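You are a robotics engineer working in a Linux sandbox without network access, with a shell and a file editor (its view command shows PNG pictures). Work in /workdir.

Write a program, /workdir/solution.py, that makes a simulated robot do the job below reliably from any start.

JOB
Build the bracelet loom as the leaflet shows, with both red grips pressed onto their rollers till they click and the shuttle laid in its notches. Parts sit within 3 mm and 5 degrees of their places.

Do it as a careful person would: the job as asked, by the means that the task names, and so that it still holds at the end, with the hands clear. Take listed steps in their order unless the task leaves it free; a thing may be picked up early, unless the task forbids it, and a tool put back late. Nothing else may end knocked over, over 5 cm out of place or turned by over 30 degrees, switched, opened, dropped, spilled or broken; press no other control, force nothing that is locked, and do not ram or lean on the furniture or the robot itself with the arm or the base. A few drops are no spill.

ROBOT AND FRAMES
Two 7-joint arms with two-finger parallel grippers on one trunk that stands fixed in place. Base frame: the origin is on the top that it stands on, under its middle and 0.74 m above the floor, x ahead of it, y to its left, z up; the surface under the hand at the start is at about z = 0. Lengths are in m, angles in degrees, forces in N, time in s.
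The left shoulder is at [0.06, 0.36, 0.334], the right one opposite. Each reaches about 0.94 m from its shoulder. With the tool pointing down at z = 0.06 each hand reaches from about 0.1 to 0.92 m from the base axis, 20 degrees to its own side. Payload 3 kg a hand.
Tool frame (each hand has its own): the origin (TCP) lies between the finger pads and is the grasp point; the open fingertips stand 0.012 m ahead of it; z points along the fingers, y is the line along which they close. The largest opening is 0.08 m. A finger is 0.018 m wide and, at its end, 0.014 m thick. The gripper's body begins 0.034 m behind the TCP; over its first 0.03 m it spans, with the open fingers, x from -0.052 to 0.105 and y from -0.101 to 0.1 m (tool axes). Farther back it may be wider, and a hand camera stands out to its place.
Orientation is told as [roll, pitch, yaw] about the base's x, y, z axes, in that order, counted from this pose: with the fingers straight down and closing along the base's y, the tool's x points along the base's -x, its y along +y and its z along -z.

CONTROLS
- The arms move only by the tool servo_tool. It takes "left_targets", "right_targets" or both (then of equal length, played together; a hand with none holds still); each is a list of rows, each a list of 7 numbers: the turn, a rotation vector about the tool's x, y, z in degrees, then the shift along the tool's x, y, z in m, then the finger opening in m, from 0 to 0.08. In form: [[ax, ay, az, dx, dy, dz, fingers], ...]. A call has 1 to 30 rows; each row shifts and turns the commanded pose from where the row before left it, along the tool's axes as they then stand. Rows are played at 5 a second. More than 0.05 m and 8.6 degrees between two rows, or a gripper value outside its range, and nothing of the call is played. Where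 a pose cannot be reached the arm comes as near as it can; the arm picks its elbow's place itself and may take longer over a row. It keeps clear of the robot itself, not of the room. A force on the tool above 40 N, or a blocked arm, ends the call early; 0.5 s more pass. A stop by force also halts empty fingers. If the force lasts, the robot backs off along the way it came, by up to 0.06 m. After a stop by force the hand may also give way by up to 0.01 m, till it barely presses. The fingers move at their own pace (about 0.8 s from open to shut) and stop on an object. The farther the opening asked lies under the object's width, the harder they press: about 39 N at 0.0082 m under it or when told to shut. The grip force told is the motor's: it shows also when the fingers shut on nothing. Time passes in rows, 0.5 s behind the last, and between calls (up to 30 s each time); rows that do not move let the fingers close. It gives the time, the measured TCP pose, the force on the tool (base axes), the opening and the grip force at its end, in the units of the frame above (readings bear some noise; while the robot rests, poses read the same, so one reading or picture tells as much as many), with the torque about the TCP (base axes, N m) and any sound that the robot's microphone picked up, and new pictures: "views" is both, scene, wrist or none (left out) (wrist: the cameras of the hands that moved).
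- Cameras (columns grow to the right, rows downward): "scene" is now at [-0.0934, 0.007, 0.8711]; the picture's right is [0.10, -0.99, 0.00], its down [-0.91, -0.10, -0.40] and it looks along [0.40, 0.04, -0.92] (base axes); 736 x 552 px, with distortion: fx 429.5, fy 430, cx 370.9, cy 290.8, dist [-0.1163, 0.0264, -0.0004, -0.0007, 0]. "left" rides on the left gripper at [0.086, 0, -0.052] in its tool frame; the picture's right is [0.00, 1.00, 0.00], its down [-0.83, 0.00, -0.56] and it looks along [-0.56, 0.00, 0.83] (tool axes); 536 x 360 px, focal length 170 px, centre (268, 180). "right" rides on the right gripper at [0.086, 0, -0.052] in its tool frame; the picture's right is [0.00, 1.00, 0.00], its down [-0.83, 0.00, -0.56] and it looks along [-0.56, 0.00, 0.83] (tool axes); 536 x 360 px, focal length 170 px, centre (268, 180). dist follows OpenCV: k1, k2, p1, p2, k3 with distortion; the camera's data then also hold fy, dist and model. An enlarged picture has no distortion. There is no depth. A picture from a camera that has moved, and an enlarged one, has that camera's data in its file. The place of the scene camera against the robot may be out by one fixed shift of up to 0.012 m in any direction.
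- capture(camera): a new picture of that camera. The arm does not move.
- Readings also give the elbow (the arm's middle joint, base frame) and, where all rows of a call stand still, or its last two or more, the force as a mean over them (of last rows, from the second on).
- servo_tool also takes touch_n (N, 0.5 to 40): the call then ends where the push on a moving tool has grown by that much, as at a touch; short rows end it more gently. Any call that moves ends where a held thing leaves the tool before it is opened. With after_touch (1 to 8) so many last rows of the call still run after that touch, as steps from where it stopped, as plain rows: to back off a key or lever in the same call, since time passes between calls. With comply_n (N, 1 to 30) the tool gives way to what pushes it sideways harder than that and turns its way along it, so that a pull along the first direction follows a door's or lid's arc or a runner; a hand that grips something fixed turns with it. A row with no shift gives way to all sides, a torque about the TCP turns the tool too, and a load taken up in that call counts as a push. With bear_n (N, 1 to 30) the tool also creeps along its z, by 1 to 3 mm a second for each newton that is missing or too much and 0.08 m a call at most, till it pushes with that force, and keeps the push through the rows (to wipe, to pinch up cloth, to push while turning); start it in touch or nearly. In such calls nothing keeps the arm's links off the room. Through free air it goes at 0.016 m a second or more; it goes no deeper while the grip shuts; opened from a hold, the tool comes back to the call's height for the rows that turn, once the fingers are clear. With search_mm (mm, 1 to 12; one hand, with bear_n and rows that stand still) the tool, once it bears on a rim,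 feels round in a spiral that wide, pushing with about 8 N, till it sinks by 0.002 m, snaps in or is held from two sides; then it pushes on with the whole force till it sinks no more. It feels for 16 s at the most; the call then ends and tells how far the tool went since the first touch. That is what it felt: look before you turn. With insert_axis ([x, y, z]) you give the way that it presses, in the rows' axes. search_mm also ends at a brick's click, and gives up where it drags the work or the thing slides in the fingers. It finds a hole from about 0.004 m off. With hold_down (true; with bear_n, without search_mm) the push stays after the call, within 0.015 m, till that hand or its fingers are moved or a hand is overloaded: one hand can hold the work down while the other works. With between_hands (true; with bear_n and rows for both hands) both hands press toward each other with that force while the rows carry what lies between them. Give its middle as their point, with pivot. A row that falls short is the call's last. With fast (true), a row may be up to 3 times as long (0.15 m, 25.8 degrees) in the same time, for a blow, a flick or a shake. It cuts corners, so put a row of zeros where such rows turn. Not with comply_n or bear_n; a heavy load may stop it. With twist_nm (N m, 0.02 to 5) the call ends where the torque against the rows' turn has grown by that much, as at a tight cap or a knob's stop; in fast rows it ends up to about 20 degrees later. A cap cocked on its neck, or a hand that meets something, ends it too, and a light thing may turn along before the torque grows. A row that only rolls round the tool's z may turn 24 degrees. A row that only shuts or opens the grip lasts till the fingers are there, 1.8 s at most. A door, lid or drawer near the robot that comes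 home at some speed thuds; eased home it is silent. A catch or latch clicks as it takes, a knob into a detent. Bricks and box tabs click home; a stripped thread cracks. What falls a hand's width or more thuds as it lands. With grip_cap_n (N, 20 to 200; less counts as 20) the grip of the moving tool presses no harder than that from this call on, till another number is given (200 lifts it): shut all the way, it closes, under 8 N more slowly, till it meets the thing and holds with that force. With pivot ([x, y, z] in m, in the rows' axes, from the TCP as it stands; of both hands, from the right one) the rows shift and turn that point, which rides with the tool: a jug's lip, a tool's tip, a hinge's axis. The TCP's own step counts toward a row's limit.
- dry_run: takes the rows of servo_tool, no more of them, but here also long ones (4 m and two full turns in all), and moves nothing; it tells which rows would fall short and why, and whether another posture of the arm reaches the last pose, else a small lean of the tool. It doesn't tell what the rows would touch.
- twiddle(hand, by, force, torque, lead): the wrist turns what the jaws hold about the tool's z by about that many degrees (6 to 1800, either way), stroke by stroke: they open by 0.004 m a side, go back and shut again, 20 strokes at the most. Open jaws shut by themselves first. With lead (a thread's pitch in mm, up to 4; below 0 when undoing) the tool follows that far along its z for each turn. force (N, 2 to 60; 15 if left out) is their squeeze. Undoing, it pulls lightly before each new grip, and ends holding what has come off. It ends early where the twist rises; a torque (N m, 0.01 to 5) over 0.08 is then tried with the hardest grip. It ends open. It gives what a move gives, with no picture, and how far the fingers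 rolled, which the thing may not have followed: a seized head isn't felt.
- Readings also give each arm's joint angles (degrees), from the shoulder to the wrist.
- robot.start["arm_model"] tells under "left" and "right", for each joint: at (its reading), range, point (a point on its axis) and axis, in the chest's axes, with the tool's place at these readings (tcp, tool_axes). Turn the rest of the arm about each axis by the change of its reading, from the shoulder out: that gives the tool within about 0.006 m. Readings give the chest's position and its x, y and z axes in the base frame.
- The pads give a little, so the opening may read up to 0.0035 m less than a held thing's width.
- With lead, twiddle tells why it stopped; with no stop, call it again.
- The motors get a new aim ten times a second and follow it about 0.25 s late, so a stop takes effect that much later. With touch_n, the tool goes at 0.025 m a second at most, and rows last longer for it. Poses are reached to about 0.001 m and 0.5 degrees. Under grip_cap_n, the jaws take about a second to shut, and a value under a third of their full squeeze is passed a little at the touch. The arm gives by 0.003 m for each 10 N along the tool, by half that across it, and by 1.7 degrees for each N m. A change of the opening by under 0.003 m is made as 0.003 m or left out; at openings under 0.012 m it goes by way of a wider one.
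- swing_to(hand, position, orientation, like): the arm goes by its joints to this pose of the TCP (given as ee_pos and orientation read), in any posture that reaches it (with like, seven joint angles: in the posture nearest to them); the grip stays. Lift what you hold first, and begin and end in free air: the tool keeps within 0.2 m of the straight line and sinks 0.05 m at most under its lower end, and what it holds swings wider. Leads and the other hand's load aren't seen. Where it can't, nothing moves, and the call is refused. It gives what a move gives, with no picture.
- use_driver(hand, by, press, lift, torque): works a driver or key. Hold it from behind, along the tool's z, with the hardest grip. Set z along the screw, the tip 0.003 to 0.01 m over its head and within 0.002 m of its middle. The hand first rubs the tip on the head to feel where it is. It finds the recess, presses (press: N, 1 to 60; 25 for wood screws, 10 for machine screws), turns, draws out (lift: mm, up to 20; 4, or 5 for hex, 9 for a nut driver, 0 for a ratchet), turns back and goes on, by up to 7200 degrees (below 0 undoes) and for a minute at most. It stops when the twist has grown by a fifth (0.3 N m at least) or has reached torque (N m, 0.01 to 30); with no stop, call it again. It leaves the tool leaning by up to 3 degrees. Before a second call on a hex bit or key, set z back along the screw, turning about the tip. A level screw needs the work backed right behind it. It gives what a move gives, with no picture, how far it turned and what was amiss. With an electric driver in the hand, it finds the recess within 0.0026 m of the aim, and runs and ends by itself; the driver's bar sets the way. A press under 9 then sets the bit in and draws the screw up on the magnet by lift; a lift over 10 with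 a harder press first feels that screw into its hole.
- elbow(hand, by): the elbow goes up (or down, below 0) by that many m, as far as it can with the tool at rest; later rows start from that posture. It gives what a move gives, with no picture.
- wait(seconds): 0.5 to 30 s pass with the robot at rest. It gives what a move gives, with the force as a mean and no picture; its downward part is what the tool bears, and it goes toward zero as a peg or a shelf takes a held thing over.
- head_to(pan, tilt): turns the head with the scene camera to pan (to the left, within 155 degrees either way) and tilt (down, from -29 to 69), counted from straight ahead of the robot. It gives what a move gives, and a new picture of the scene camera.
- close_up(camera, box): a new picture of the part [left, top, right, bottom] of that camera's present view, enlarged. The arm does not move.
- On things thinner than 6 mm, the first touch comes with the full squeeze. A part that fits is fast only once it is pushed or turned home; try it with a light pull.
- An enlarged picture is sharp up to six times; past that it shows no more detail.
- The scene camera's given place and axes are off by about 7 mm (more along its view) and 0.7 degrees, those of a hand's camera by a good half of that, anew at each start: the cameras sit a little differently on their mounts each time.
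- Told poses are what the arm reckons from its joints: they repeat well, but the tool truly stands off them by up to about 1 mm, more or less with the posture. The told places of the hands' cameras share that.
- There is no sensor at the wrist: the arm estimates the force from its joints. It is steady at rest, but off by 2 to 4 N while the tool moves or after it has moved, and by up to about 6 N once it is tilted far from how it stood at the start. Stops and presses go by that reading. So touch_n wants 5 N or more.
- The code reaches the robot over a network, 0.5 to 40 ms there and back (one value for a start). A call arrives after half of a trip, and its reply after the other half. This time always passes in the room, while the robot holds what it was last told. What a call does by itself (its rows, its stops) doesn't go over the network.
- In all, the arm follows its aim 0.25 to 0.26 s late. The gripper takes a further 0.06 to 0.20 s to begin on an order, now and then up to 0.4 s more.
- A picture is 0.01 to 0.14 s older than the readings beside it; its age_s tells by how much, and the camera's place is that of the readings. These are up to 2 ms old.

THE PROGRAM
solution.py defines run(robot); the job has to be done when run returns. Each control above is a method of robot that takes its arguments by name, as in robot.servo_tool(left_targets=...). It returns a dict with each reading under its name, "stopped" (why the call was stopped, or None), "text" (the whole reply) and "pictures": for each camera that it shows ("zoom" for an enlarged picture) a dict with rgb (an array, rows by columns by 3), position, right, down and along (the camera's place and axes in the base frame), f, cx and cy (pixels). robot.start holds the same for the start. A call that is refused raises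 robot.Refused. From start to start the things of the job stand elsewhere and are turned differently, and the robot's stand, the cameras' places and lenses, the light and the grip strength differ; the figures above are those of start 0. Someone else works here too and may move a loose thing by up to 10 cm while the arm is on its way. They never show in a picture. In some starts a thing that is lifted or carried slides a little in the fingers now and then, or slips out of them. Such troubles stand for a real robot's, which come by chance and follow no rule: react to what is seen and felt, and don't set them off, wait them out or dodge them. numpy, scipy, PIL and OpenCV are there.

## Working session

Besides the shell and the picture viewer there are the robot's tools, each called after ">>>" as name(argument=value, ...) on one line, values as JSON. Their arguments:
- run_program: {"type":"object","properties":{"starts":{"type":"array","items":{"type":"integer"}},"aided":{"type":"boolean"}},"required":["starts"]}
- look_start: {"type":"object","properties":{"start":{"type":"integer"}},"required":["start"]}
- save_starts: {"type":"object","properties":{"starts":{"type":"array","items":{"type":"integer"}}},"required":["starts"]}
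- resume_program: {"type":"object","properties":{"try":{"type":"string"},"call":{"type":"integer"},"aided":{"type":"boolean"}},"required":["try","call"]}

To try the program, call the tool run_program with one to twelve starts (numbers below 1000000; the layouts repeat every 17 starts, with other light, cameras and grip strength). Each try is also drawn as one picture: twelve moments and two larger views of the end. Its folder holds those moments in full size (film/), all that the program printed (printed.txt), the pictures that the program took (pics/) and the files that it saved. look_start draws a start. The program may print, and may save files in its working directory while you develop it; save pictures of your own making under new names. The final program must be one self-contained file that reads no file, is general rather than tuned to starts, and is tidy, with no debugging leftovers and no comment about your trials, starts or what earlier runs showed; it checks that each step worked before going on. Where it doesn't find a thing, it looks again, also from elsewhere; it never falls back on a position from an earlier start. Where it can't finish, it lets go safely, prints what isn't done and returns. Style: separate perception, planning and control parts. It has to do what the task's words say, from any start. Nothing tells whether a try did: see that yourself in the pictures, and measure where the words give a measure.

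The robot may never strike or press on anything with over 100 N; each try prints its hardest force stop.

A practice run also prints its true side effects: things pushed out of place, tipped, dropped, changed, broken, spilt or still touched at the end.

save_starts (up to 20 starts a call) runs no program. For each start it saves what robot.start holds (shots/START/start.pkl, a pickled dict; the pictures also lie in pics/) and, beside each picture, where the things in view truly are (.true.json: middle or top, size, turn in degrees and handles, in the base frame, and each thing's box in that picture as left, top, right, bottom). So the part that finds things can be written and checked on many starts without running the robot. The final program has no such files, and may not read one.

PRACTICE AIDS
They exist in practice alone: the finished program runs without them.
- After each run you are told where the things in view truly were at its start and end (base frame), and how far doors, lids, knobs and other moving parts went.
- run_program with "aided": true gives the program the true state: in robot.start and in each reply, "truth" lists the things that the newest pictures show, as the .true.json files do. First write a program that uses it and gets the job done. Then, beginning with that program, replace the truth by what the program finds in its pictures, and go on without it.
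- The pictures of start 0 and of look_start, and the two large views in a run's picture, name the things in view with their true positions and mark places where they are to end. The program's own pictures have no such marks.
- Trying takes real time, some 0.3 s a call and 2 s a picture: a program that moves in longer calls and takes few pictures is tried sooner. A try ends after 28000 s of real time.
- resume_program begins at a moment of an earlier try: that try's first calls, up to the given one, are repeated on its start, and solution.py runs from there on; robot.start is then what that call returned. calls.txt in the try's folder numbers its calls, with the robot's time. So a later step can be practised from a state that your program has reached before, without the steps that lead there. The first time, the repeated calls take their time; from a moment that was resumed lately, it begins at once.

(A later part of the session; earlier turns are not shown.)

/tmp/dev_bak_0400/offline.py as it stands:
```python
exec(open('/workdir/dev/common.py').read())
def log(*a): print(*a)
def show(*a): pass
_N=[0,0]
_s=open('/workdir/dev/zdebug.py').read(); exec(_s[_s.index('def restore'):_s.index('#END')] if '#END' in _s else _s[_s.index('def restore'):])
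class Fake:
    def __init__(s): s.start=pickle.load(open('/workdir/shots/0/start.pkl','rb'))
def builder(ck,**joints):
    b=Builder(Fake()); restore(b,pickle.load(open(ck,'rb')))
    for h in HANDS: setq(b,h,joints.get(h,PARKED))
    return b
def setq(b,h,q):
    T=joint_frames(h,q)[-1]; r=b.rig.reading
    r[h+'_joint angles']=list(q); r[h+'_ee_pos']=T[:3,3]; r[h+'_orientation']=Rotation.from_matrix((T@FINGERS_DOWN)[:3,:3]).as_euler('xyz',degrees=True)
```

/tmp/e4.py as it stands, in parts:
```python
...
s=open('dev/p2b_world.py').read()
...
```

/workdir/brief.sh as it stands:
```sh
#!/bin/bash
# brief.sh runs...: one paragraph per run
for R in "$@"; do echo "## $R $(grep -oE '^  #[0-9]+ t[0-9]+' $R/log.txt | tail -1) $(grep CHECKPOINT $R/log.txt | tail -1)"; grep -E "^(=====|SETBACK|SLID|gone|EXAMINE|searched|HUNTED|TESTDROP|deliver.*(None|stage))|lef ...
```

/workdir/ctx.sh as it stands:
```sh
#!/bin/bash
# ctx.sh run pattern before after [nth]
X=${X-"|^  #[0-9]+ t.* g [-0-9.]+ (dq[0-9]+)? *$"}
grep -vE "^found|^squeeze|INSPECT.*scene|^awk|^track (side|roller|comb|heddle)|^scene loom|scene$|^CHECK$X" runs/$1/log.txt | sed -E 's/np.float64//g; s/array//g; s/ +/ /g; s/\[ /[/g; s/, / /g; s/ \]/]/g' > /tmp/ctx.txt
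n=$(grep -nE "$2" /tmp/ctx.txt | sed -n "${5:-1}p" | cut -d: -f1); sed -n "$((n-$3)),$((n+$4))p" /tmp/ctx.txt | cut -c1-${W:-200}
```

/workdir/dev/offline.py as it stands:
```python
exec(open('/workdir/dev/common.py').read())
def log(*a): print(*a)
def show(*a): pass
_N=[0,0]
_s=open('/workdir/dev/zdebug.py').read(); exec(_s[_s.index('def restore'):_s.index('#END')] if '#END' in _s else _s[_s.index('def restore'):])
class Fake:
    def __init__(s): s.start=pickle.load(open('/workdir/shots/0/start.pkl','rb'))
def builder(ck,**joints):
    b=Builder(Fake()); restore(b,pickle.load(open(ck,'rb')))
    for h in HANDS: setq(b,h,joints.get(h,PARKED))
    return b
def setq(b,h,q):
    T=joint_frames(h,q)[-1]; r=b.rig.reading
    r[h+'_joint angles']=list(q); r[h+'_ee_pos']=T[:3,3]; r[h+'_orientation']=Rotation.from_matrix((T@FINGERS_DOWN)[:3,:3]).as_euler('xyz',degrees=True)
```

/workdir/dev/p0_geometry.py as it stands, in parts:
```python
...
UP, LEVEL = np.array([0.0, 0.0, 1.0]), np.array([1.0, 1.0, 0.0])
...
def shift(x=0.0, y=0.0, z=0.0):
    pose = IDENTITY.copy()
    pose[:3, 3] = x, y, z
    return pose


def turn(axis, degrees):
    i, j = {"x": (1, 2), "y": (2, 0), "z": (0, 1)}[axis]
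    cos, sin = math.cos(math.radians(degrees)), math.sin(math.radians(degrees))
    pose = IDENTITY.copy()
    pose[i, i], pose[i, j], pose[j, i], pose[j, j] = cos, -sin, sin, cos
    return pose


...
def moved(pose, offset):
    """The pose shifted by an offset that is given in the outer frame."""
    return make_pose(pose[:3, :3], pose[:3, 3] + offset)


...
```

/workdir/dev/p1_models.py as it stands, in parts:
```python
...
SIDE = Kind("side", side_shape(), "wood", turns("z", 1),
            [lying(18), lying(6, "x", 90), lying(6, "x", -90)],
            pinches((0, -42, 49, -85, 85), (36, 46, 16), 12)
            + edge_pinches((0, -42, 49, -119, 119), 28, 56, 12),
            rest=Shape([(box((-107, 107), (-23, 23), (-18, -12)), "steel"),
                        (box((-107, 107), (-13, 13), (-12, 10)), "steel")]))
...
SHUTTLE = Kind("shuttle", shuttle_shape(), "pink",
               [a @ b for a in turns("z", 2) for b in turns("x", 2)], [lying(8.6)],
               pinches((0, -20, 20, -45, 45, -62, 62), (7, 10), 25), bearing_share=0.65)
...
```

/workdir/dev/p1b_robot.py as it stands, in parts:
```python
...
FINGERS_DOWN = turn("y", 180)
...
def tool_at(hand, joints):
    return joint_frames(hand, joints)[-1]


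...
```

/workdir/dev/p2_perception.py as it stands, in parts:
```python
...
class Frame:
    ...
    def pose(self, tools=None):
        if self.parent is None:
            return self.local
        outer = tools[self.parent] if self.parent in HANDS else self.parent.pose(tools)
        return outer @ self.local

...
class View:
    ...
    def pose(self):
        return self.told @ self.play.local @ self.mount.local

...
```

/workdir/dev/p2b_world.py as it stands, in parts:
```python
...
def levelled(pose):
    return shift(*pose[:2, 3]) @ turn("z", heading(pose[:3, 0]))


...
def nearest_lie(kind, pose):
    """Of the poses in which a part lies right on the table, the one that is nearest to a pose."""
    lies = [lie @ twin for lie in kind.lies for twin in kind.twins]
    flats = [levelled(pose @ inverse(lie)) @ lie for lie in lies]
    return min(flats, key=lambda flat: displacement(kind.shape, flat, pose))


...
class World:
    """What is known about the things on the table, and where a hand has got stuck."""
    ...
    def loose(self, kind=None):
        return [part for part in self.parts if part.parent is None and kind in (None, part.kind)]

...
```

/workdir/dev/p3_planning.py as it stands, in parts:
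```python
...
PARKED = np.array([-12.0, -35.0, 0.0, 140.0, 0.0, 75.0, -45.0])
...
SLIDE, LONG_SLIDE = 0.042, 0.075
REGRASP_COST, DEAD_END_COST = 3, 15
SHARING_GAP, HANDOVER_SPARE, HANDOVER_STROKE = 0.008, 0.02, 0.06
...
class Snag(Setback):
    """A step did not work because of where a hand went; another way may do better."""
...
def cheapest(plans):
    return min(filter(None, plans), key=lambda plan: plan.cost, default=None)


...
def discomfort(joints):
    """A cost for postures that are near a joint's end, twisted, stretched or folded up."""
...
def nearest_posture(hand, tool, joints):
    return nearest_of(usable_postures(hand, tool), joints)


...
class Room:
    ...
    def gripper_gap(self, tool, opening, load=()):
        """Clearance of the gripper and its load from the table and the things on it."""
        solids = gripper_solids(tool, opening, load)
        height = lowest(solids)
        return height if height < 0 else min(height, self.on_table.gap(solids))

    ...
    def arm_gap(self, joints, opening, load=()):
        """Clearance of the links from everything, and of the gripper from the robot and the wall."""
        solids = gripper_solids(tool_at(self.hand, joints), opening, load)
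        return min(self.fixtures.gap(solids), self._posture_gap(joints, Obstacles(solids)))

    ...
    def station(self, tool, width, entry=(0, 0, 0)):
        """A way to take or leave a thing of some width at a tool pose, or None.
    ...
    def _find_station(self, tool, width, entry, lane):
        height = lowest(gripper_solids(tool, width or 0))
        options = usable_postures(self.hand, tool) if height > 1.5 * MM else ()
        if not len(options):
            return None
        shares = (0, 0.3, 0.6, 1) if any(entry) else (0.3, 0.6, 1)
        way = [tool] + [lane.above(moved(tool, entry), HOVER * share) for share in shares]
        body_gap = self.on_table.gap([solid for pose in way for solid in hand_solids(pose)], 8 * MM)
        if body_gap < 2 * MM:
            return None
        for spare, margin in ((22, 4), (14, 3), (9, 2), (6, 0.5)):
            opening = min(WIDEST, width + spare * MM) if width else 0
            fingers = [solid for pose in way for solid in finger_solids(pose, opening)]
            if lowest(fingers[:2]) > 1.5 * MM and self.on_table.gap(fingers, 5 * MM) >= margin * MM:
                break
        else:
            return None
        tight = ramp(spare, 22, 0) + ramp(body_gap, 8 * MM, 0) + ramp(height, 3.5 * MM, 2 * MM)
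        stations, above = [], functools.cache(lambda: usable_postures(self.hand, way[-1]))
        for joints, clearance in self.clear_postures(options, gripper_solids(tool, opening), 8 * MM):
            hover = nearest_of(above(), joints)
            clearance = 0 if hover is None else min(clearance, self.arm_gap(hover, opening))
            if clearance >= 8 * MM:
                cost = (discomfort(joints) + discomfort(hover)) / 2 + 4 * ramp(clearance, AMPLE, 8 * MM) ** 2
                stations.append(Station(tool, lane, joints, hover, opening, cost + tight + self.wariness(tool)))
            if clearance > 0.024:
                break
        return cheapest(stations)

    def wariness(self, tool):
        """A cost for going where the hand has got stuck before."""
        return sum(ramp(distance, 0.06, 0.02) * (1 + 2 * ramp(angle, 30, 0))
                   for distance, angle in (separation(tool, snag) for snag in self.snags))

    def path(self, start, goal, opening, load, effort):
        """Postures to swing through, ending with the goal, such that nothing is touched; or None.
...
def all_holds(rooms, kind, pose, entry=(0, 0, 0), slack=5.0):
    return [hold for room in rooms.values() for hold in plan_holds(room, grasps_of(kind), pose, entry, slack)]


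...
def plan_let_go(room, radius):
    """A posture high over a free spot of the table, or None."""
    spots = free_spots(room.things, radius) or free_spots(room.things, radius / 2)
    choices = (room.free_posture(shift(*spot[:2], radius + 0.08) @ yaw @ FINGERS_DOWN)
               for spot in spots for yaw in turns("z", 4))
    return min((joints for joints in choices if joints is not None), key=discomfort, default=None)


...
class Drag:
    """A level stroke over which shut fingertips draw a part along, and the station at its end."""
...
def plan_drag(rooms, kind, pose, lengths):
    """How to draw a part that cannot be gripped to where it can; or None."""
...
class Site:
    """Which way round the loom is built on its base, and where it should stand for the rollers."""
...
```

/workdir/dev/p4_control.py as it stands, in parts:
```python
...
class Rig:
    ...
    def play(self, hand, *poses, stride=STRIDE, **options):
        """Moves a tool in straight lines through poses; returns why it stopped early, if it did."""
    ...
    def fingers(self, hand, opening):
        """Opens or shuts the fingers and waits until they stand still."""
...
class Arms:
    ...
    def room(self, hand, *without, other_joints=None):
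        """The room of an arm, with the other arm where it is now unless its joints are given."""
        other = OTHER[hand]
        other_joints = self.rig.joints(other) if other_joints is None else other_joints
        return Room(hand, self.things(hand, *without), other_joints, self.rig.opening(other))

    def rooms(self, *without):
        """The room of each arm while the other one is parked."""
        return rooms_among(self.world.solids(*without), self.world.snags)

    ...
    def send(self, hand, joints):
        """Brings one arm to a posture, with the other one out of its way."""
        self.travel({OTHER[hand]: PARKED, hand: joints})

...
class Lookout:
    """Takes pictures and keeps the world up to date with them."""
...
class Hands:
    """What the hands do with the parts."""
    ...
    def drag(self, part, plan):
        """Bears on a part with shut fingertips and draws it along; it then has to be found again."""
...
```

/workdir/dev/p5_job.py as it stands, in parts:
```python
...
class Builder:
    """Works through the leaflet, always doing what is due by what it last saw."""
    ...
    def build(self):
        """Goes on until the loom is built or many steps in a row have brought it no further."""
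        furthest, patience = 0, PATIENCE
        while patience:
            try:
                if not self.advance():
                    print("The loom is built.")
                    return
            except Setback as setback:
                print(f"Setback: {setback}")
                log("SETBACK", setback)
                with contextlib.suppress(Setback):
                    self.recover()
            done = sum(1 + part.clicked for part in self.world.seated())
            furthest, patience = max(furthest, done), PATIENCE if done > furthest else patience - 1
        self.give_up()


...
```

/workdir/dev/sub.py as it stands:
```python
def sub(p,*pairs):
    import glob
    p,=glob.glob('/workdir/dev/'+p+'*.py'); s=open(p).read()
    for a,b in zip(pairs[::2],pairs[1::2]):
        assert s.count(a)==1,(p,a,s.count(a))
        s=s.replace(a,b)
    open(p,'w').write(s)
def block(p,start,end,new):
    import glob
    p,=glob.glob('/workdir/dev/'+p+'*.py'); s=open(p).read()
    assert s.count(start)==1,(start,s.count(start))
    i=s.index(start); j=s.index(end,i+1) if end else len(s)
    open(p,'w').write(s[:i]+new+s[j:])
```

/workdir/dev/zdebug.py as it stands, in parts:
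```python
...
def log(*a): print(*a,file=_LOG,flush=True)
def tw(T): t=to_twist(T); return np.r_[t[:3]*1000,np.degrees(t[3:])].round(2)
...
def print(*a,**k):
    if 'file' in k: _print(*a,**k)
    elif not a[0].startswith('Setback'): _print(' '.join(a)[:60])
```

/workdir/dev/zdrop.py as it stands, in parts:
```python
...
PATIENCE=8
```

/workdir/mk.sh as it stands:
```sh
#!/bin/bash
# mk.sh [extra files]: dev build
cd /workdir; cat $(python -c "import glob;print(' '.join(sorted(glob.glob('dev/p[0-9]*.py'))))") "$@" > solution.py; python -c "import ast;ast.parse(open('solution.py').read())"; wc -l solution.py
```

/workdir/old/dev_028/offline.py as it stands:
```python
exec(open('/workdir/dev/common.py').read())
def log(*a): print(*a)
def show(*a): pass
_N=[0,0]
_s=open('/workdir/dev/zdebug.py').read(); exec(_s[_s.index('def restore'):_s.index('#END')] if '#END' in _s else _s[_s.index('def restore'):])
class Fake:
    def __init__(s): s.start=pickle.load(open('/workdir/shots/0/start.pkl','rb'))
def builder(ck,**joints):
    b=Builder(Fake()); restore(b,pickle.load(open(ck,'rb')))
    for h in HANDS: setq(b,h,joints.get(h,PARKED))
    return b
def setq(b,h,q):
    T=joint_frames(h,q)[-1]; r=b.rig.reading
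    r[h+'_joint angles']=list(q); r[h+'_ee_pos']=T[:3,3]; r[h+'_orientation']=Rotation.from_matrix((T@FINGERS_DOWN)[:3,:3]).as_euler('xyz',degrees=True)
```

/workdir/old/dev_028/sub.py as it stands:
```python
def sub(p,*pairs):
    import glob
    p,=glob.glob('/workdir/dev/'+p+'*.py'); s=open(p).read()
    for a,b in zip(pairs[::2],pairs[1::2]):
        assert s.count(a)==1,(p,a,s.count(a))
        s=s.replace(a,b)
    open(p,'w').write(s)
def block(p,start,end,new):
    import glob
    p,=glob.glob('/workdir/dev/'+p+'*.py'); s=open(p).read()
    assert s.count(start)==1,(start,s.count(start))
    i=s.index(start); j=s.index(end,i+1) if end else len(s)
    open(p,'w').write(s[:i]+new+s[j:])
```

>>> run_program(starts=[34,37,40,42,47,48], aided=true)

```text
start 34: the program ran to its end; ended at 874 s after 581 calls; force stops 0; side effects: none; picture: runs/034_start34/film.png
truly, at the start (base frame, m): loom base middle [0.225, 0.032, 0.011], turned 176.0 degrees; loom side middle [0.391, 0.31, 0.04], turned -69.0 degrees; warp roller middle [0.326, -0.308, 0.013], turned -105.0 degrees; warp comb middle [0.323, -0.193, 0.022], turned -78.0 degrees; loom side middle [0.451, 0.333, 0.04], turned -69.0 degrees; warp roller middle [0.369, -0.399, 0.013], turned -98.0 degrees; warp comb middle [0.372, -0.183, 0.022], turned -78.0 degrees; heddle middle [0.426, -0.171, 0.042], turned -78.0 degrees; shuttle middle [0.075, 0.21, 0.009], turned -38.0 degrees; roller grip middle [0.247, -0.089, 0.011], turned -89.0 degrees; roller grip middle [0.149, -0.113, 0.011], turned 160.0 degrees; parts rest middle [0.421, 0.321, 0.014], turned -69.0 degrees; leaflet middle [0.634, 0.05, 0.133], turned -90.0 degrees; parts rest middle [0.374, -0.182, 0.009],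 turned -78.0 degrees
truly, at the end (base frame, m): loom base middle [0.225, 0.032, 0.011], turned 176.0 degrees; loom side middle [0.229, 0.077, 0.044], turned -4.0 degrees; warp roller middle [0.326, -0.308, 0.013], turned -105.0 degrees; warp comb middle [0.161, 0.037, 0.074], turned -95.0 degrees; loom side middle [0.222, -0.013, 0.044], turned -4.0 degrees; warp roller middle [0.369, -0.399, 0.013], turned -98.0 degrees; warp comb middle [0.29, 0.027, 0.074], turned -94.0 degrees; heddle middle [0.208, 0.034, 0.066], turned -94.0 degrees; shuttle middle [0.251, 0.03, 0.074], turned -94.0 degrees; roller grip middle [0.245, -0.088, 0.011], turned -90.0 degrees; roller grip middle [0.149, -0.113, 0.011], turned 160.0 degrees; parts rest middle [0.421, 0.321, 0.014], turned -69.0 degrees
The loom is built.

start 37: the program ran to its end; ended at 726 s after 502 calls; force stops 0; side effects: none; picture: runs/034_start37/film.png
truly, at the start (base frame, m): loom base middle [0.233, 0.06, 0.011], turned 76.0 degrees; loom side middle [0.418, 0.403, 0.04], turned -100.0 degrees; warp roller middle [0.413, -0.329, 0.013], turned -80.0 degrees; warp comb middle [0.322, -0.223, 0.022], turned -86.0 degrees; loom side middle [0.483, 0.392, 0.04], turned -100.0 degrees; warp roller middle [0.301, -0.42, 0.013], turned -70.0 degrees; warp comb middle [0.372, -0.219, 0.022], turned -86.0 degrees; heddle middle [0.427, -0.216, 0.042], turned -86.0 degrees; shuttle middle [0.243, 0.286, 0.009], turned 146.0 degrees; roller grip middle [0.414, -0.086, 0.011], turned 111.0 degrees; roller grip middle [0.341, -0.499, 0.011], turned -50.0 degrees; leaflet middle [0.634, 0.05, 0.133], turned -90.0 degrees; parts rest middle [0.375, -0.219, 0.009], turned -86.0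 degrees; parts rest middle [0.45, 0.397, 0.014], turned -100.0 degrees
truly, at the end (base frame, m): loom base middle [0.233, 0.06, 0.011], turned 76.0 degrees; loom side middle [0.276, 0.05, 0.044], turned 76.0 degrees; warp roller middle [0.413, -0.329, 0.013], turned -80.0 degrees; warp comb middle [0.217, -0.003, 0.074], turned 166.0 degrees; loom side middle [0.189, 0.071, 0.044], turned 76.0 degrees; warp roller middle [0.301, -0.42, 0.013], turned -70.0 degrees; warp comb middle [0.249, 0.124, 0.074], turned -14.0 degrees; heddle middle [0.229, 0.043, 0.066], turned 166.0 degrees; shuttle middle [0.239, 0.085, 0.074], turned 166.0 degrees; roller grip middle [0.415, -0.086, 0.011], turned 110.0 degrees; roller grip middle [0.341, -0.499, 0.011], turned -50.0 degrees; parts rest middle [0.449, 0.397, 0.014], turned -100.0 degrees
The loom is built.

start 40: the program ran to its end; ended at 574 s after 427 calls; force stops 0; side effects: none; picture: runs/034_start40/film.png
truly, at the start (base frame, m): loom base middle [0.261, 0.014, 0.011], turned 10.0 degrees; loom side middle [0.365, 0.332, 0.04], turned -81.0 degrees; warp roller middle [0.39, -0.317, 0.013], turned -74.0 degrees; warp comb middle [0.349, -0.197, 0.022], turned -88.0 degrees; loom side middle [0.429, 0.342, 0.04], turned -81.0 degrees; warp roller middle [0.338, -0.409, 0.013], turned -66.0 degrees; warp comb middle [0.399, -0.195, 0.022], turned -88.0 degrees; heddle middle [0.454, -0.192, 0.042], turned -88.0 degrees; shuttle middle [0.165, 0.231, 0.009], turned -114.0 degrees; roller grip middle [0.171, -0.12, 0.011], turned 16.0 degrees; roller grip middle [0.264, -0.195, 0.011], turned 121.0 degrees; leaflet middle [0.607, 0.112, 0.133], turned -95.0 degrees; parts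 rest middle [0.397, 0.337, 0.014], turned -81.0 degrees; parts rest middle [0.402, -0.195, 0.009], turned -88.0 degrees
truly, at the end (base frame, m): loom base middle [0.261, 0.014, 0.011], turned 10.0 degrees; loom side middle [0.269, -0.03, 0.044], turned 10.0 degrees; warp roller middle [0.39, -0.317, 0.013], turned -74.0 degrees; warp comb middle [0.324, 0.026, 0.074], turned -79.0 degrees; loom side middle [0.252, 0.058, 0.044], turned 11.0 degrees; warp roller middle [0.338, -0.409, 0.013], turned -66.0 degrees; warp comb middle [0.197, 0.002, 0.074], turned -79.0 degrees; heddle middle [0.243, 0.011, 0.066], turned -79.0 degrees; shuttle middle [0.286, 0.019, 0.074], turned 101.0 degrees; roller grip middle [0.171, -0.12, 0.011], turned 16.0 degrees; roller grip middle [0.264, -0.195, 0.011], turned 121.0 degrees; parts rest middle [0.397, 0.337, 0.014], turned -81.0 degrees
The loom is built.

start 42: the program ran to its end; ended at 752 s after 497 calls; force stops 0; side effects: none; picture: runs/034_start42/film.png
truly, at the start (base frame, m): loom base middle [0.255, -0.031, 0.011], turned -62.0 degrees; loom side middle [0.385, 0.272, 0.04], turned -81.0 degrees; warp roller middle [0.413, -0.419, 0.013], turned -94.0 degrees; warp comb middle [0.33, -0.321, 0.022], turned -93.0 degrees; loom side middle [0.45, 0.282, 0.04], turned -81.0 degrees; warp roller middle [0.233, -0.409, 0.013], turned -102.0 degrees; warp comb middle [0.38, -0.323, 0.022], turned -93.0 degrees; heddle middle [0.435, -0.326, 0.042], turned -93.0 degrees; shuttle middle [0.246, 0.268, 0.009], turned -67.0 degrees; roller grip middle [0.44, -0.198, 0.011], turned 39.0 degrees; roller grip middle [0.382, -0.602, 0.011], turned 166.0 degrees; leaflet middle [0.611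, -0.04, 0.133], turned -90.0 degrees; parts rest middle [0.382, -0.323, 0.009], turned -93.0 degrees; parts rest middle [0.418, 0.277, 0.014], turned -81.0 degrees
truly, at the end (base frame, m): loom base middle [0.255, -0.031, 0.011], turned -62.0 degrees; loom side middle [0.215, -0.052, 0.044], turned 118.0 degrees; warp roller middle [0.413, -0.424, 0.013], turned -94.0 degrees; warp comb middle [0.285, -0.088, 0.074], turned 28.0 degrees; loom side middle [0.294, -0.009, 0.044], turned 118.0 degrees; warp roller middle [0.233, -0.409, 0.013], turned -102.0 degrees; warp comb middle [0.224, 0.027, 0.074], turned 28.0 degrees; heddle middle [0.263, -0.046, 0.066], turned 28.0 degrees; shuttle middle [0.243, -0.008, 0.074], turned 29.0 degrees; roller grip middle [0.44, -0.198, 0.011], turned 39.0 degrees; roller grip middle [0.382, -0.602, 0.011], turned 166.0 degrees; parts rest middle [0.382, -0.323, 0.009], turned -92.0 degrees; parts rest middle [0.416, 0.277, 0.014], turned -80.0 degrees
The loom is built.

start 47: the program ran to its end; ended at 747 s after 516 calls; force stops 0; side effects: none; picture: runs/034_start47/film.png
truly, at the start (base frame, m): loom base middle [0.367, -0.028, 0.011], turned -125.0 degrees; loom side middle [0.346, 0.294, 0.04], turned -66.0 degrees; warp roller middle [0.363, -0.382, 0.013], turned -86.0 degrees; warp comb middle [0.306, -0.279, 0.022], turned -91.0 degrees; loom side middle [0.405, 0.321, 0.04], turned -66.0 degrees; warp roller middle [0.327, -0.532, 0.013], turned -100.0 degrees; warp comb middle [0.356, -0.28, 0.022], turned -91.0 degrees; heddle middle [0.411, -0.281, 0.042], turned -91.0 degrees; shuttle middle [0.087, 0.109, 0.009], turned -110.0 degrees; roller grip middle [0.236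, -0.435, 0.011], turned 157.0 degrees; roller grip middle [0.157, -0.167, 0.011], turned -28.0 degrees; leaflet middle [0.617, -0.006, 0.133], turned -91.0 degrees; parts rest middle [0.376, 0.307, 0.014], turned -66.0 degrees; parts rest middle [0.358, -0.28, 0.009], turned -91.0 degrees
truly, at the end (base frame, m): loom base middle [0.367, -0.028, 0.011], turned -125.0 degrees; loom side middle [0.33, -0.002, 0.044], turned 55.0 degrees; warp roller middle [0.363, -0.385, 0.013], turned -91.0 degrees; warp comb middle [0.329, -0.082, 0.074], turned -35.0 degrees; loom side middle [0.404, -0.054, 0.044], turned 55.0 degrees; warp roller middle [0.327, -0.532, 0.013], turned -100.0 degrees; warp comb middle [0.404, 0.025, 0.074], turned -35.0 degrees; heddle middle [0.357, -0.043, 0.066], turned -35.0 degrees; shuttle middle [0.382, -0.008, 0.074], turned 145.0 degrees; roller grip middle [0.236, -0.435, 0.011], turned 157.0 degrees; roller grip middle [0.157, -0.167, 0.011], turned -28.0 degrees; parts rest middle [0.376, 0.307, 0.014], turned -65.0 degrees; parts rest middle [0.358, -0.28, 0.009], turned -91.0 degrees
The loom is built.

start 48: the program ran to its end; ended at 687 s after 486 calls; force stops 0; side effects: none; picture: runs/034_start48/film.png
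truly, at the start (base frame, m): loom base middle [0.293, 0.056, 0.011], turned -89.0 degrees; loom side middle [0.275, 0.373, 0.04], turned -62.0 degrees; warp roller middle [0.317, -0.324, 0.013], turned -76.0 degrees; warp comb middle [0.265, -0.19, 0.022], turned -95.0 degrees; loom side middle [0.332, 0.403, 0.04], turned -62.0 degrees; warp roller middle [0.425, -0.384, 0.013], turned -93.0 degrees; warp comb middle [0.315, -0.194, 0.022], turned -95.0 degrees; heddle middle [0.37, -0.199, 0.042], turned -95.0 degrees; shuttle middle [0.098, 0.115, 0.009], turned -54.0 degrees; roller grip middle [0.404, -0.093, 0.011], turned 97.0 degrees; roller grip middle [0.21, -0.282, 0.011], turned -46.0 degrees; leaflet middle [0.554, 0.065, 0.133], turned -94.0 degrees; parts rest middle [0.318, -0.194, 0.009], turned -95.0 degrees; parts rest middle [0.304, 0.388, 0.014], turned -62.0 degrees
truly, at the end (base frame, m): loom base middle [0.293, 0.056, 0.011], turned -89.0 degrees; loom side middle [0.248, 0.055, 0.044], turned 91.0 degrees; warp roller middle [0.317, -0.324, 0.013], turned -76.0 degrees; warp comb middle [0.292, 0.121, 0.074], turned 1.0 degrees; loom side middle [0.338, 0.057, 0.044], turned 91.0 degrees; warp roller middle [0.425, -0.384, 0.013], turned -93.0 degrees; warp comb middle [0.294, -0.008, 0.074], turned -179.0 degrees; heddle middle [0.293, 0.038, 0.066], turned -179.0 degrees; shuttle middle [0.293, 0.081, 0.074], turned -179.0 degrees; roller grip middle [0.404, -0.093, 0.011], turned 97.0 degrees; roller grip middle [0.21, -0.282, 0.011], turned -46.0 degrees; parts rest middle [0.304, 0.388, 0.014], turned -62.0 degrees
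The loom is built.
```

```bash
cd /workdir; ./brief.sh runs/034_* | sed -E 's/HUNTED heddle [0-9] 0.[012][0-9]? [^;]*;/x;/g'
```

```text
## runs/034_start34   #581 t874 CHECKPOINT 567 cpu 225
front side L 0.3;back side L 0.8 lean 15;R comb L 2.4;TESTDROP;HUNTED comb 4 0.68 [-0.7 -0.2 -0.6] z0.074 tilt0;L comb R 4.0 lean 15;SLID;letgo;DROP#193;HUNTED comb 4 0.73 [-1.1 0.8 -0. ] z0.003 tilt90;L comb L 10.7;handover 9.1;SLID;! comb has slid in the fingers;handover 8.3;heddle R 0.3;TESTDROP;x;HUNTED heddle 4 0.94 [-0.8 0. -0.9] z0.016 tilt109;heddle L 10.0 lean 25;handover 5.7;shuttle R 10.1 lean 15;TESTDROP;HUNTED shuttle 0 0.66 [-0.8 0.3 -1.1] z0.009 tilt0;drag shuttle R 4.4 [100. -6. 0.];HUNTED shuttle 4 0.81 [-0.7 0.7 0.4] z0.009 tilt0;shuttle R 3.0;DROP#460;HUNTED shuttle 4 0.8 [-0.2 0.5 0.4] z0.009 tilt180;shuttle R 2.5;TESTDROP;HUNTED shuttle 4 0.78 [-0.7 0.2 0.4] z0.009 tilt180;shuttle R 2.5;
## runs/034_start37   #502 t726 CHECKPOINT 488 cpu 134
front side L 0.2;back side L 1.8 lean 15;L comb L 2.2;R comb R 2.4;heddle R 0.2;TESTDROP;gone grip;HUNTED heddle 4 0.82 [-0.2 -0.4 0.1] z0.017 tilt111;HUNTED grip 4 0.38 [-0.2 -0. 0.5] z0.011 tilt0;HUNTED grip 4 0.36 [-0.1 -0.3 0.5] z0.011 tilt0;HUNTED grip 4 0.37 [-0.4 -0.2 0.5] z0.011 tilt0;heddle L 10.4 lean 22;handover 6.6;SLID;HUNTED grip 2 0.77 [-0.4 -0.5 0.5] z0.011 tilt0;shuttle R 3.5;TESTDROP;HUNTED shuttle 2 0.79 [-0.7 -0.7 0.4] z0.009 tilt0;shuttle R 4.1;! shuttle is not where it was;HUNTED shuttle 4 0.8 [-0. -0.3 0.4] z0.009 tilt0;shuttle R 1.7;
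## runs/034_start40   #427 t573 CHECKPOINT 413 cpu 105
back side L 0.2;front side L 1.1 lean 15;R comb L 2.1;TESTDROP;HUNTED comb 4 0.82 [0.4 0.5 0.8] z0.027 tilt11;R comb L 0.5 lean 11;L comb R 2.4;heddle R 0.2;shuttle R 13.8 lean 30;stage;TESTDROP;HUNTED shuttle 4 0.77 [-0.7 0. -0.1] z0.022 tilt165;shuttle L 1.6 lean 15;TESTDROP;HUNTED shuttle 4 0.75 [ 0.1 0.2 -0.3] z0.018 tilt168;shuttle L 1.5 lean 12;
## runs/034_start42   #497 t751 CHECKPOINT 483 cpu 130
HUNTED roller 2 0.67 [ 1.3 -0.2 0. ] z0.013 tilt90;front side L 0.3;back side L 0.5;L comb L 2.3;TESTDROP;HUNTED comb 4 0.83 [0.6 0.1 1.4] z0.015 tilt113;R comb R 3.1;clear heddle R False;TESTDROP;x;HUNTED heddle 4 0.88 [0.2 0.2 0. ] z0.02 tilt90;clear heddle R False;letgo;x;HUNTED heddle 4 0.69 [ 0.3 -0.3 -0. ] z0.004 tilt90;L comb R 11.3 lean 23;handover 6.9;heddle L 9.6;handover 6.6;shuttle R 1.9;TESTDROP;HUNTED shuttle 4 0.79 [ 0.5 0.5 -0.2] z0.074 tilt0;
## runs/034_start47   #516 t747 CHECKPOINT 502 cpu 146
HUNTED grip 2 0.67 [-0.3 -0.2 0.5] z0.011 tilt0;back side R 0.5;front side L 0.7;R comb L 2.2;TESTDROP;HUNTED comb 4 0.76 [0.2 0.3 0.1] z0.009 tilt90;R comb L 2.5;clear heddle R False;TESTDROP;x;HUNTED heddle 4 0.93 [0.4 0.1 0. ] z0.042 tilt0;L comb L 10.4 lean 2;handover 6.8;heddle R 0.5;shuttle R 3.4;TESTDROP;HUNTED shuttle 4 0.88 [-0.6 0.6 0.4] z0.009 tilt0;shuttle R 2.7;TESTDROP;HUNTED shuttle 4 0.88 [0.6 0. 0.4] z0.009 tilt0;shuttle R 3.0;
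## runs/034_start48   #486 t687 CHECKPOINT 472 cpu 125
back side R 3.0;front side L 3.4 lean 15;L comb L 2.1;TESTDROP;HUNTED comb 4 0.85 [-0.7 -0.3 -0. ] z0.003 tilt90;L comb L 2.4;R comb L 9.6;handover 6.7;heddle R 0.2;shuttle R 8.2 lean 15;TESTDROP;HUNTED shuttle 4 0.85 [0.8 0. 0.4] z0.009 tilt0;shuttle R 11.1 lean 15;stage;shuttle R 1.3;TESTDROP;HUNTED shuttle 4 0.78 [-0.8 -0.2 0.4] z0.009 tilt0;shuttle R 1.3;
```

```bash
cd /workdir; W=220 ./ctx.sh 034_start34 "deliver comb.*None" 8 3; W=220 ./ctx.sh 034_start37 "not where it was" 8 0
```

```text
HUNTED comb 4 0.68 [290.63 27.21 58.61 0.14 0.22 86.] [0.309 0.026 0.03] TRUEMISS [-0.7 -0.2 -0.6] z0.074 tilt0
===== left comb right 4.0 lean 15
 #182 view 77 right
confirm comb 0.95 [-0.09 -0.58 0. 0. 0. -0.14]
 #184 view 78 right
confirm comb 0.95 [0.01 -0.13 0. 0. 0. 0.08]
 #192 view 79 right
SLID
deliver comb right None
 #193 t255.8 swing_to right 0 [0.3183 -0.1695 0.1145] [0.0 15.0 102.2] F [0.3 0.8 -2.1] M [-0.01 -0.07 -0.2] g 0.0 dq60 STOP stopped (right hand): the held thing left the tool; the commanded pose is now the measured one 
SETBACK the right arm was stopped: stopped (right hand): the held thing left the tool; the commanded pose is now the measured one
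scene seats 0.94 0.99 0.92
 #414 view 148 right
 #418 view 149 right
locate shuttle free 0.79 flat 0.79 0.0015
HUNTED shuttle 2 0.79 [218.68 304.73 8.6 0. 0. 30.46] [0.208 0.292 0.03] TRUEMISS [-0.7 -0.7 0.4] z0.009 tilt0
===== shuttle right 4.1 lean 0
 #426 view 151 right
confirm shuttle 0.0 [0.04 -0.01 0. 0. 0. -0.06]
identified 0.06 [32.21 -26.77 -0. 0. 0. -80.1]
SETBACK the shuttle is not where it was
```

```bash
cd /workdir; cat > dev/zroll.py <<'E'


_open0=World.open_seats
World.open_seats=lambda self:[s for s in _open0(self) if s.kind in (SIDE,SHUTTLE)]
Builder.best_site=lambda self,start: Site(start,start,0)
Builder.awkward_part=lambda self: None
_C=dict(drops=0,rolled=0); _R=np.random.default_rng(1); PATIENCE=22
_take0=Hands.take
def _take(self,part,hold):
    _take0(self,part,hold); rig=self.rig; h=hold.hand
    if part.kind is SHUTTLE and _C['drops']<9 and _C['rolled']<3:
        _C['drops']+=1
        self.arms.send(h,plan_let_go(self.arms.rooms()[h],.075))
        T=moved(rig.aims[h],(.075-rig.aims[h][2,3])*UP)@turn('x',_R.choice([-1,1])*_R.uniform(35,42))
        if self.arms.room(h).gripper_gap(T,.03)<.005: T=moved(T,.06*UP)
        back=rig.aims[h]; rig.play(h,T,touch_n=10); log('TESTDROP'); rig.fingers(h,.04); rig.fingers(h,0); rig.play(h,back); raise Snag('test drop')
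Hands.take=_take
_add0=World.add
def _add(self,kind,pose):
    if kind is SHUTTLE and abs(pose[2,2])<.85:
        _C['rolled']+=1
        if _C['rolled']==3: pose=nearest_lie(kind,pose); log('===== as if flat')
    _add0(self,kind,pose)
World.add=_add
E
./mk.sh dev/zdebug.py dev/zroll.py
```

```text
2961 solution.py
```

>>> run_program(starts=[35,39], aided=true)

```text
start 35: the program ran to its end; ended at 850 s after 570 calls; force stops 0; side effects: none; picture: runs/035_start35/film.png
truly, at the start (base frame, m): loom base middle [0.346, -0.077, 0.011], turned -94.0 degrees; loom side middle [0.421, 0.219, 0.04], turned -94.0 degrees; warp roller middle [0.302, -0.42, 0.013], turned -82.0 degrees; warp comb middle [0.342, -0.301, 0.022], turned -92.0 degrees; loom side middle [0.485, 0.215, 0.04], turned -94.0 degrees; warp roller middle [0.507, -0.443, 0.013], turned -97.0 degrees; warp comb middle [0.392, -0.303, 0.022], turned -92.0 degrees; heddle middle [0.447, -0.305, 0.042], turned -92.0 degrees; shuttle middle [0.206, 0.253, 0.009], turned 84.0 degrees; roller grip middle [0.42, -0.524, 0.011], turned -82.0 degrees; roller grip middle [0.223, -0.103, 0.011], turned 77.0 degrees; parts rest middle [0.395, -0.303, 0.009], turned -92.0 degrees; leaflet middle [0.614, -0.156, 0.133], turned -87.0 degrees; parts rest middle [0.453, 0.217, 0.014], turned -94.0 degrees
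truly, at the end (base frame, m): loom base middle [0.346, -0.077, 0.011], turned -94.0 degrees; loom side middle [0.301, -0.074, 0.044], turned 86.0 degrees; warp roller middle [0.302, -0.42, 0.013], turned -82.0 degrees; warp comb middle [0.342, -0.301, 0.022], turned -92.0 degrees; loom side middle [0.391, -0.08, 0.044], turned 86.0 degrees; warp roller middle [0.507, -0.443, 0.013], turned -97.0 degrees; warp comb middle [0.392, -0.303, 0.022], turned -92.0 degrees; heddle middle [0.447, -0.305, 0.042], turned -92.0 degrees; shuttle middle [0.348, -0.052, 0.074], turned -4.0 degrees; roller grip middle [0.42, -0.524, 0.011], turned -82.0 degrees; roller grip middle [0.223, -0.103, 0.011], turned 77.0 degrees; parts rest middle [0.395, -0.303, 0.009], turned -92.0 degrees
The loom is built.

start 39: the program ran to its end; ended at 667 s after 236 calls; force stops 0; side effects: none; picture: runs/035_start39/film.png
truly, at the start (base frame, m): loom base middle [0.369, 0.035, 0.011], turned -78.0 degrees; loom side middle [0.41, 0.343, 0.04], turned -97.0 degrees; warp roller middle [0.421, -0.325, 0.013], turned -87.0 degrees; warp comb middle [0.368, -0.221, 0.022], turned -86.0 degrees; loom side middle [0.475, 0.335, 0.04], turned -97.0 degrees; warp roller middle [0.405, -0.421, 0.013], turned -86.0 degrees; warp comb middle [0.418, -0.218, 0.022], turned -86.0 degrees; heddle middle [0.472, -0.214, 0.042], turned -86.0 degrees; shuttle middle [0.189, 0.043, 0.009], turned 32.0 degrees; roller grip middle [0.167, -0.203, 0.011], turned -143.0 degrees; roller grip middle [0.212, -0.312, 0.011], turned -16.0 degrees; leaflet middle [0.626, 0.046, 0.133], turned -89.0 degrees; parts rest middle [0.42, -0.218, 0.009], turned -86.0 degrees; parts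 rest middle [0.443, 0.339, 0.014], turned -97.0 degrees
truly, at the end (base frame, m): loom base middle [0.369, 0.035, 0.011], turned -78.0 degrees; loom side middle [0.325, 0.026, 0.044], turned 102.0 degrees; warp roller middle [0.421, -0.325, 0.013], turned -87.0 degrees; warp comb middle [0.368, -0.221, 0.022], turned -86.0 degrees; loom side middle [0.413, 0.044, 0.044], turned 102.0 degrees; warp roller middle [0.405, -0.421, 0.013], turned -86.0 degrees; warp comb middle [0.418, -0.218, 0.022], turned -86.0 degrees; heddle middle [0.472, -0.214, 0.042], turned -86.0 degrees; shuttle middle [0.021, 0.125, 0.009], turned -92.0 degrees; roller grip middle [0.167, -0.203, 0.011], turned -143.0 degrees; roller grip middle [0.212, -0.312, 0.011], turned -16.0 degrees; parts rest middle [0.442, 0.339, 0.014], turned -98.0 degrees
Not done: the shuttle is not fitted
```

```bash
cd /workdir; ./brief.sh runs/035_* | sed -E 's/HUNTED heddle [0-9] 0.[012][0-9]? [^;]*;/x;/g; s/\[[^]]*\]//g; s/shuttle/sh/g'
```

```text
## runs/035_start35   #570 t850 CHECKPOINT 556 cpu 146
back side L 0.6;front side L 0.6;sh R 3.9;TESTDROP;HUNTED sh 4 0.81  z0.009 tilt180;sh R 5.9;TESTDROP;HUNTED sh 4 0.84  z0.009 tilt180;sh R 1.1;TESTDROP;HUNTED sh 4 0.76  z0.009 tilt0;sh R 0.4;TESTDROP;HUNTED sh 4 0.8  z0.009 tilt180;sh R 0.4;TESTDROP;HUNTED sh 4 0.81  z0.009 tilt180;sh R 1.8;TESTDROP;HUNTED sh 4 0.77  z0.009 tilt180;sh R 0.4;TESTDROP;HUNTED sh 4 0.81  z0.009 tilt180;sh R 0.4;TESTDROP;HUNTED sh 4 0.87  z0.009 tilt0;sh R 0.5;DROP#492;HUNTED sh 4 0.8  z0.009 tilt0;sh R 0.4;
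## runs/035_start39   #175 t224 CHECKPOINT 235 cpu 449
front side L 0.1;back side L 0.1;sh R 0.4;TESTDROP;HUNTED sh 0 0.66  z0.009 tilt0;sh L 9.2 lean 15;! arms have no clear way;sh L 12.2 lean 15;! arms have no clear way;sh L 15.2 lean 15;! arms have no clear way;sh L 18.2 lean 15;! arms have no clear way;sh L 21.2 lean 15;! arms have no clear way;sh L 24.2 lean 15;! arms have no clear way;sh L 27.2 lean 15;! arms have no clear way;sh L 30.2 lean 15;! arms have no clear way;sh L 33.2 lean 15;! arms have no clear way;sh L 36.2 lean 15;! arms have no clear way;sh L 39.2 lean 15;! arms have no clear way;sh L 42.2 lean 15;! arms have no clear way;sh L 45.2 lean 15;! arms have no clear way;sh L 48.2 lean 15;! arms have no clear way;sh L 51.2 lean 15;! arms have no clear way;sh L 54.2 lean 15;! arms have no clear way;sh L 57.2 lean 15;! arms have no clear way;sh L 60.2 lean 15;! arms have no clear way;sh L 63.2 lean 15;! arms have no clear way;sh L 66.2 lean 15;! arms have no clear way;sh L 69.2 lean 15;! arms have no clear way;
```

```bash
cd /workdir; ls runs/035_start39/ck*; cat > /tmp/t26.py <<'E'
exec(open('/workdir/dev/offline.py').read())
b=builder(f'runs/035_start39/ck235.pkl'); w=b.world; w.snags=[]
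p=w.loose(SHUTTLE)[0]; rooms=b.arms.rooms(p); print(tw(p.local))
hs=all_holds(rooms,SHUTTLE,p.local)
for h in hs:
    s=h.station; r=rooms[h.hand]; print(h.hand,round(h.cost,1),tw(s.tool),s.hover_joints.round(),r.arm_gap(s.hover_joints,s.opening),s.lane)
    t=time.time(); print([r.path(PARKED,s.hover_joints,s.opening,(),e) is not None for e in (2,3)],time.time()-t)
    T=tool_at(h.hand,s.hover_joints)
    for d in ((.05,0,0),(.1,0,0),(.15,0,0),(.1,0,.05),(0,0,.1),(0,0,.2)):
        q=nearest_posture(h.hand,moved(T,np.array(d)),s.hover_joints); print(d,None if q is None else (round(discomfort(q),1),[round(r.arm_gap(x,s.opening)*1000) for x in np.linspace(s.hover_joints,q,8)]))
t=time.time(); d=plan_drag(rooms,SHUTTLE,p.local,(.025,.05,.1)); print(d and (d.hand,d.stroke,d.cost),time.time()-t)
if d: print([rooms[d.hand].path(PARKED,d.station.hover_joints,0,(),e) is not None for e in (2,3)])
E
python /tmp/t26.py
```

```text
runs/035_start39/ck106.pkl
runs/035_start39/ck147.pkl
runs/035_start39/ck174.pkl
runs/035_start39/ck178.pkl
runs/035_start39/ck181.pkl
runs/035_start39/ck184.pkl
runs/035_start39/ck187.pkl
runs/035_start39/ck190.pkl
runs/035_start39/ck193.pkl
runs/035_start39/ck196.pkl
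runs/035_start39/ck199.pkl
runs/035_start39/ck202.pkl
runs/035_start39/ck205.pkl
runs/035_start39/ck208.pkl
runs/035_start39/ck211.pkl
runs/035_start39/ck214.pkl
runs/035_start39/ck217.pkl
runs/035_start39/ck220.pkl
runs/035_start39/ck223.pkl
runs/035_start39/ck226.pkl
runs/035_start39/ck229.pkl
runs/035_start39/ck232.pkl
runs/035_start39/ck235.pkl
runs/035_start39/ck64.pkl
[ 21.89 125.29   8.6    0.     0.    88.69]
left 9.6 [  22.35  145.28   15.6   117.83 -120.56   15.51] [  83.   -4.   10.  168. -161.   -1.  -17.] 0.01636152886388864 Lane(slant=array([ 0., -0., -0.]), veer=array([-0., -0., -0.]))
[False, False] 4.431217432022095
(0.05, 0, 0) None
(0.1, 0, 0) None
(0.15, 0, 0) None
(0.1, 0, 0.05) None
(0, 0, 0.1) None
(0, 0, 0.2) None
left 8.8 [  22.35  145.28   18.6   117.83 -120.56   15.51] [  82.   -5.   11.  168. -161.   -1.  -17.] 0.016361528863888503 Lane(slant=array([ 0., -0., -0.]), veer=array([-0., -0., -0.]))
[False, False] 4.516901969909668
(0.05, 0, 0) None
(0.1, 0, 0) None
(0.15, 0, 0) None
(0.1, 0, 0.05) None
(0, 0, 0.1) None
(0, 0, 0.2) None
('right', array([ 0.1  , -0.002,  0.   ]), np.float64(3.728597053327058)) 61.16649007797241
[False, True]
```

```bash
cd /workdir; cat > /tmp/e4.py <<'E'
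exec(open('dev/sub.py').read())
sub('p3','''        if not len(options):
            return None
        shares''','''        if not len(options) or self.wariness(tool) > HOPELESS:
            return None
        shares''','REGRASP_COST, DEAD_END_COST = 3, 15','REGRASP_COST, HOPELESS, DEAD_END_COST = 3, 8, 15')
sub('p5','''            furthest, patience = max(furthest, done), PATIENCE if done > furthest else patience - 1
''','''            patience -= 1
            if done > furthest:
                furthest, patience, self.world.snags = done, PATIENCE, []
''')
E
python /tmp/e4.py
cat > dev/zroll.py <<'E'


_open0=World.open_seats
World.open_seats=lambda self:[s for s in _open0(self) if s.kind in (SIDE,SHUTTLE)]
Builder.best_site=lambda self,start: Site(start,start,0)
Builder.awkward_part=lambda self: None
_C=dict(tries=0,rolled=0); PATIENCE=22
_fit0=Builder.fit_next
def _fit(self,seats,parts):
    p=next(iter(parts),None)
    if p and p.kind is SHUTTLE and abs(p.local[2,2])>.95 and _C['tries']<7 and _C['rolled']<3:
        k=_C['tries']-_C['rolled']; _C['tries']+=1
        off,stroke=[(.016,.004),(0,.016),(.014,.008),(.018,0)][k%4]; L=levelled(p.local); best=None
        for h,room in self.arms.rooms(p).items():
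            for yaw in (90,-90):
                T=L@shift(0,off+stroke,.031)@turn('z',yaw)@FINGERS_DOWN; s=room.station(T,None,tuple(-stroke*L[:3,1]))
                best=cheapest([best,s and Drag(h,s,stroke*L[:3,1],s.cost)])
        log('===== tip',off,stroke); return self.hands.drag(p,best)
    _fit0(self,seats,parts)
Builder.fit_next=_fit
_add0=World.add
def _add(self,kind,pose):
    if kind is SHUTTLE and abs(pose[2,2])<.85:
        _C['rolled']+=1
        if _C['rolled']==3: pose=nearest_lie(kind,pose); log('===== as if flat'); Lookout.confirm=_once
    _add0(self,kind,pose)
World.add=_add
_conf0=Lookout.confirm; _K=[0]
def _once(self,part,hand):
    _K[0]+=1
    if _K[0]==2: Lookout.confirm=_conf0
E
./mk.sh dev/zdebug.py dev/zroll.py
```

```text
2970 solution.py
```

>>> run_program(starts=[39], aided=true)

```text
start 39: the program crashed; ended at 286 s after 198 calls; force stops 0; side effects: none; picture: runs/036_start39/film.png
truly, at the start (base frame, m): loom base middle [0.369, 0.035, 0.011], turned -78.0 degrees; loom side middle [0.41, 0.343, 0.04], turned -97.0 degrees; warp roller middle [0.421, -0.325, 0.013], turned -87.0 degrees; warp comb middle [0.368, -0.221, 0.022], turned -86.0 degrees; loom side middle [0.475, 0.335, 0.04], turned -97.0 degrees; warp roller middle [0.405, -0.421, 0.013], turned -86.0 degrees; warp comb middle [0.418, -0.218, 0.022], turned -86.0 degrees; heddle middle [0.472, -0.214, 0.042], turned -86.0 degrees; shuttle middle [0.189, 0.043, 0.009], turned 32.0 degrees; roller grip middle [0.167, -0.203, 0.011], turned -143.0 degrees; roller grip middle [0.212, -0.312, 0.011], turned -16.0 degrees; leaflet middle [0.626, 0.046, 0.133], turned -89.0 degrees; parts rest middle [0.42, -0.218, 0.009], turned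 -86.0 degrees; parts rest middle [0.443, 0.339, 0.014], turned -97.0 degrees
truly, at the end (base frame, m): loom base middle [0.369, 0.035, 0.011], turned -78.0 degrees; loom side middle [0.325, 0.026, 0.044], turned 102.0 degrees; warp roller middle [0.421, -0.325, 0.013], turned -87.0 degrees; warp comb middle [0.368, -0.221, 0.022], turned -86.0 degrees; loom side middle [0.414, 0.044, 0.044], turned 102.0 degrees; warp roller middle [0.405, -0.421, 0.013], turned -86.0 degrees; warp comb middle [0.418, -0.218, 0.022], turned -86.0 degrees; heddle middle [0.472, -0.214, 0.042], turned -86.0 degrees; shuttle middle [0.216, 0.023, 0.009], turned 30.0 degrees; roller grip middle [0.167, -0.203, 0.011], turned -143.0 degrees; roller grip middle [0.212, -0.312, 0.011], turned -16.0 degrees; parts rest middle [0.442, 0.339, 0.014], turned -98.0 degrees
Traceback (most recent call last):
  File "solution.py", line 2860, in run
    Builder(robot).build()
    ~~~~~~~~~~~~~~~~~~~~^^
  File "solution.py", line 2844, in build
    if not self.advance():
           ~~~~~~~~~~~~^^
  File "solution.py", line 2813, in advance
    self.fit_next(seats, world.uppermost(due))
    ~~~~~~~~~~~~~^^^^^^^^^^^^^^^^^^^^^^^^^^^^^
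  File "solution.py", line 2957, in _fit
    log('===== tip',off,stroke); return self.hands.drag(p,best)
                                        ~~~~~~~~~~~~~~~^^^^^^^^
  File "solution.py", line 2410, in drag
    rig, hand, start = self.rig, plan.hand, moved(plan.station.tool, -plan.stroke)
                                 ^^^^^^^^^
AttributeError: 'NoneType' object has no attribute 'hand'
```

```bash
cd /workdir; ./brief.sh runs/036_* | sed -E 's/HUNTED heddle [0-9] 0.[012][0-9]? [^;]*;/x;/g; s/shuttle/sh/g'
```

```text
## runs/036_start39   #197 t286 CHECKPOINT 198 cpu 72
front side L 0.1;back side L 0.1;tip 0.016 0.004;HUNTED sh 4 0.79 [0.5 0.1 0.2] z0.01 tilt45;drag sh R 0.5 [ 22. -12. 0.];HUNTED sh 4 0.71 [-0.1 0.2 0.4] z0.009 tilt0;tip 0.016 0.004;
```

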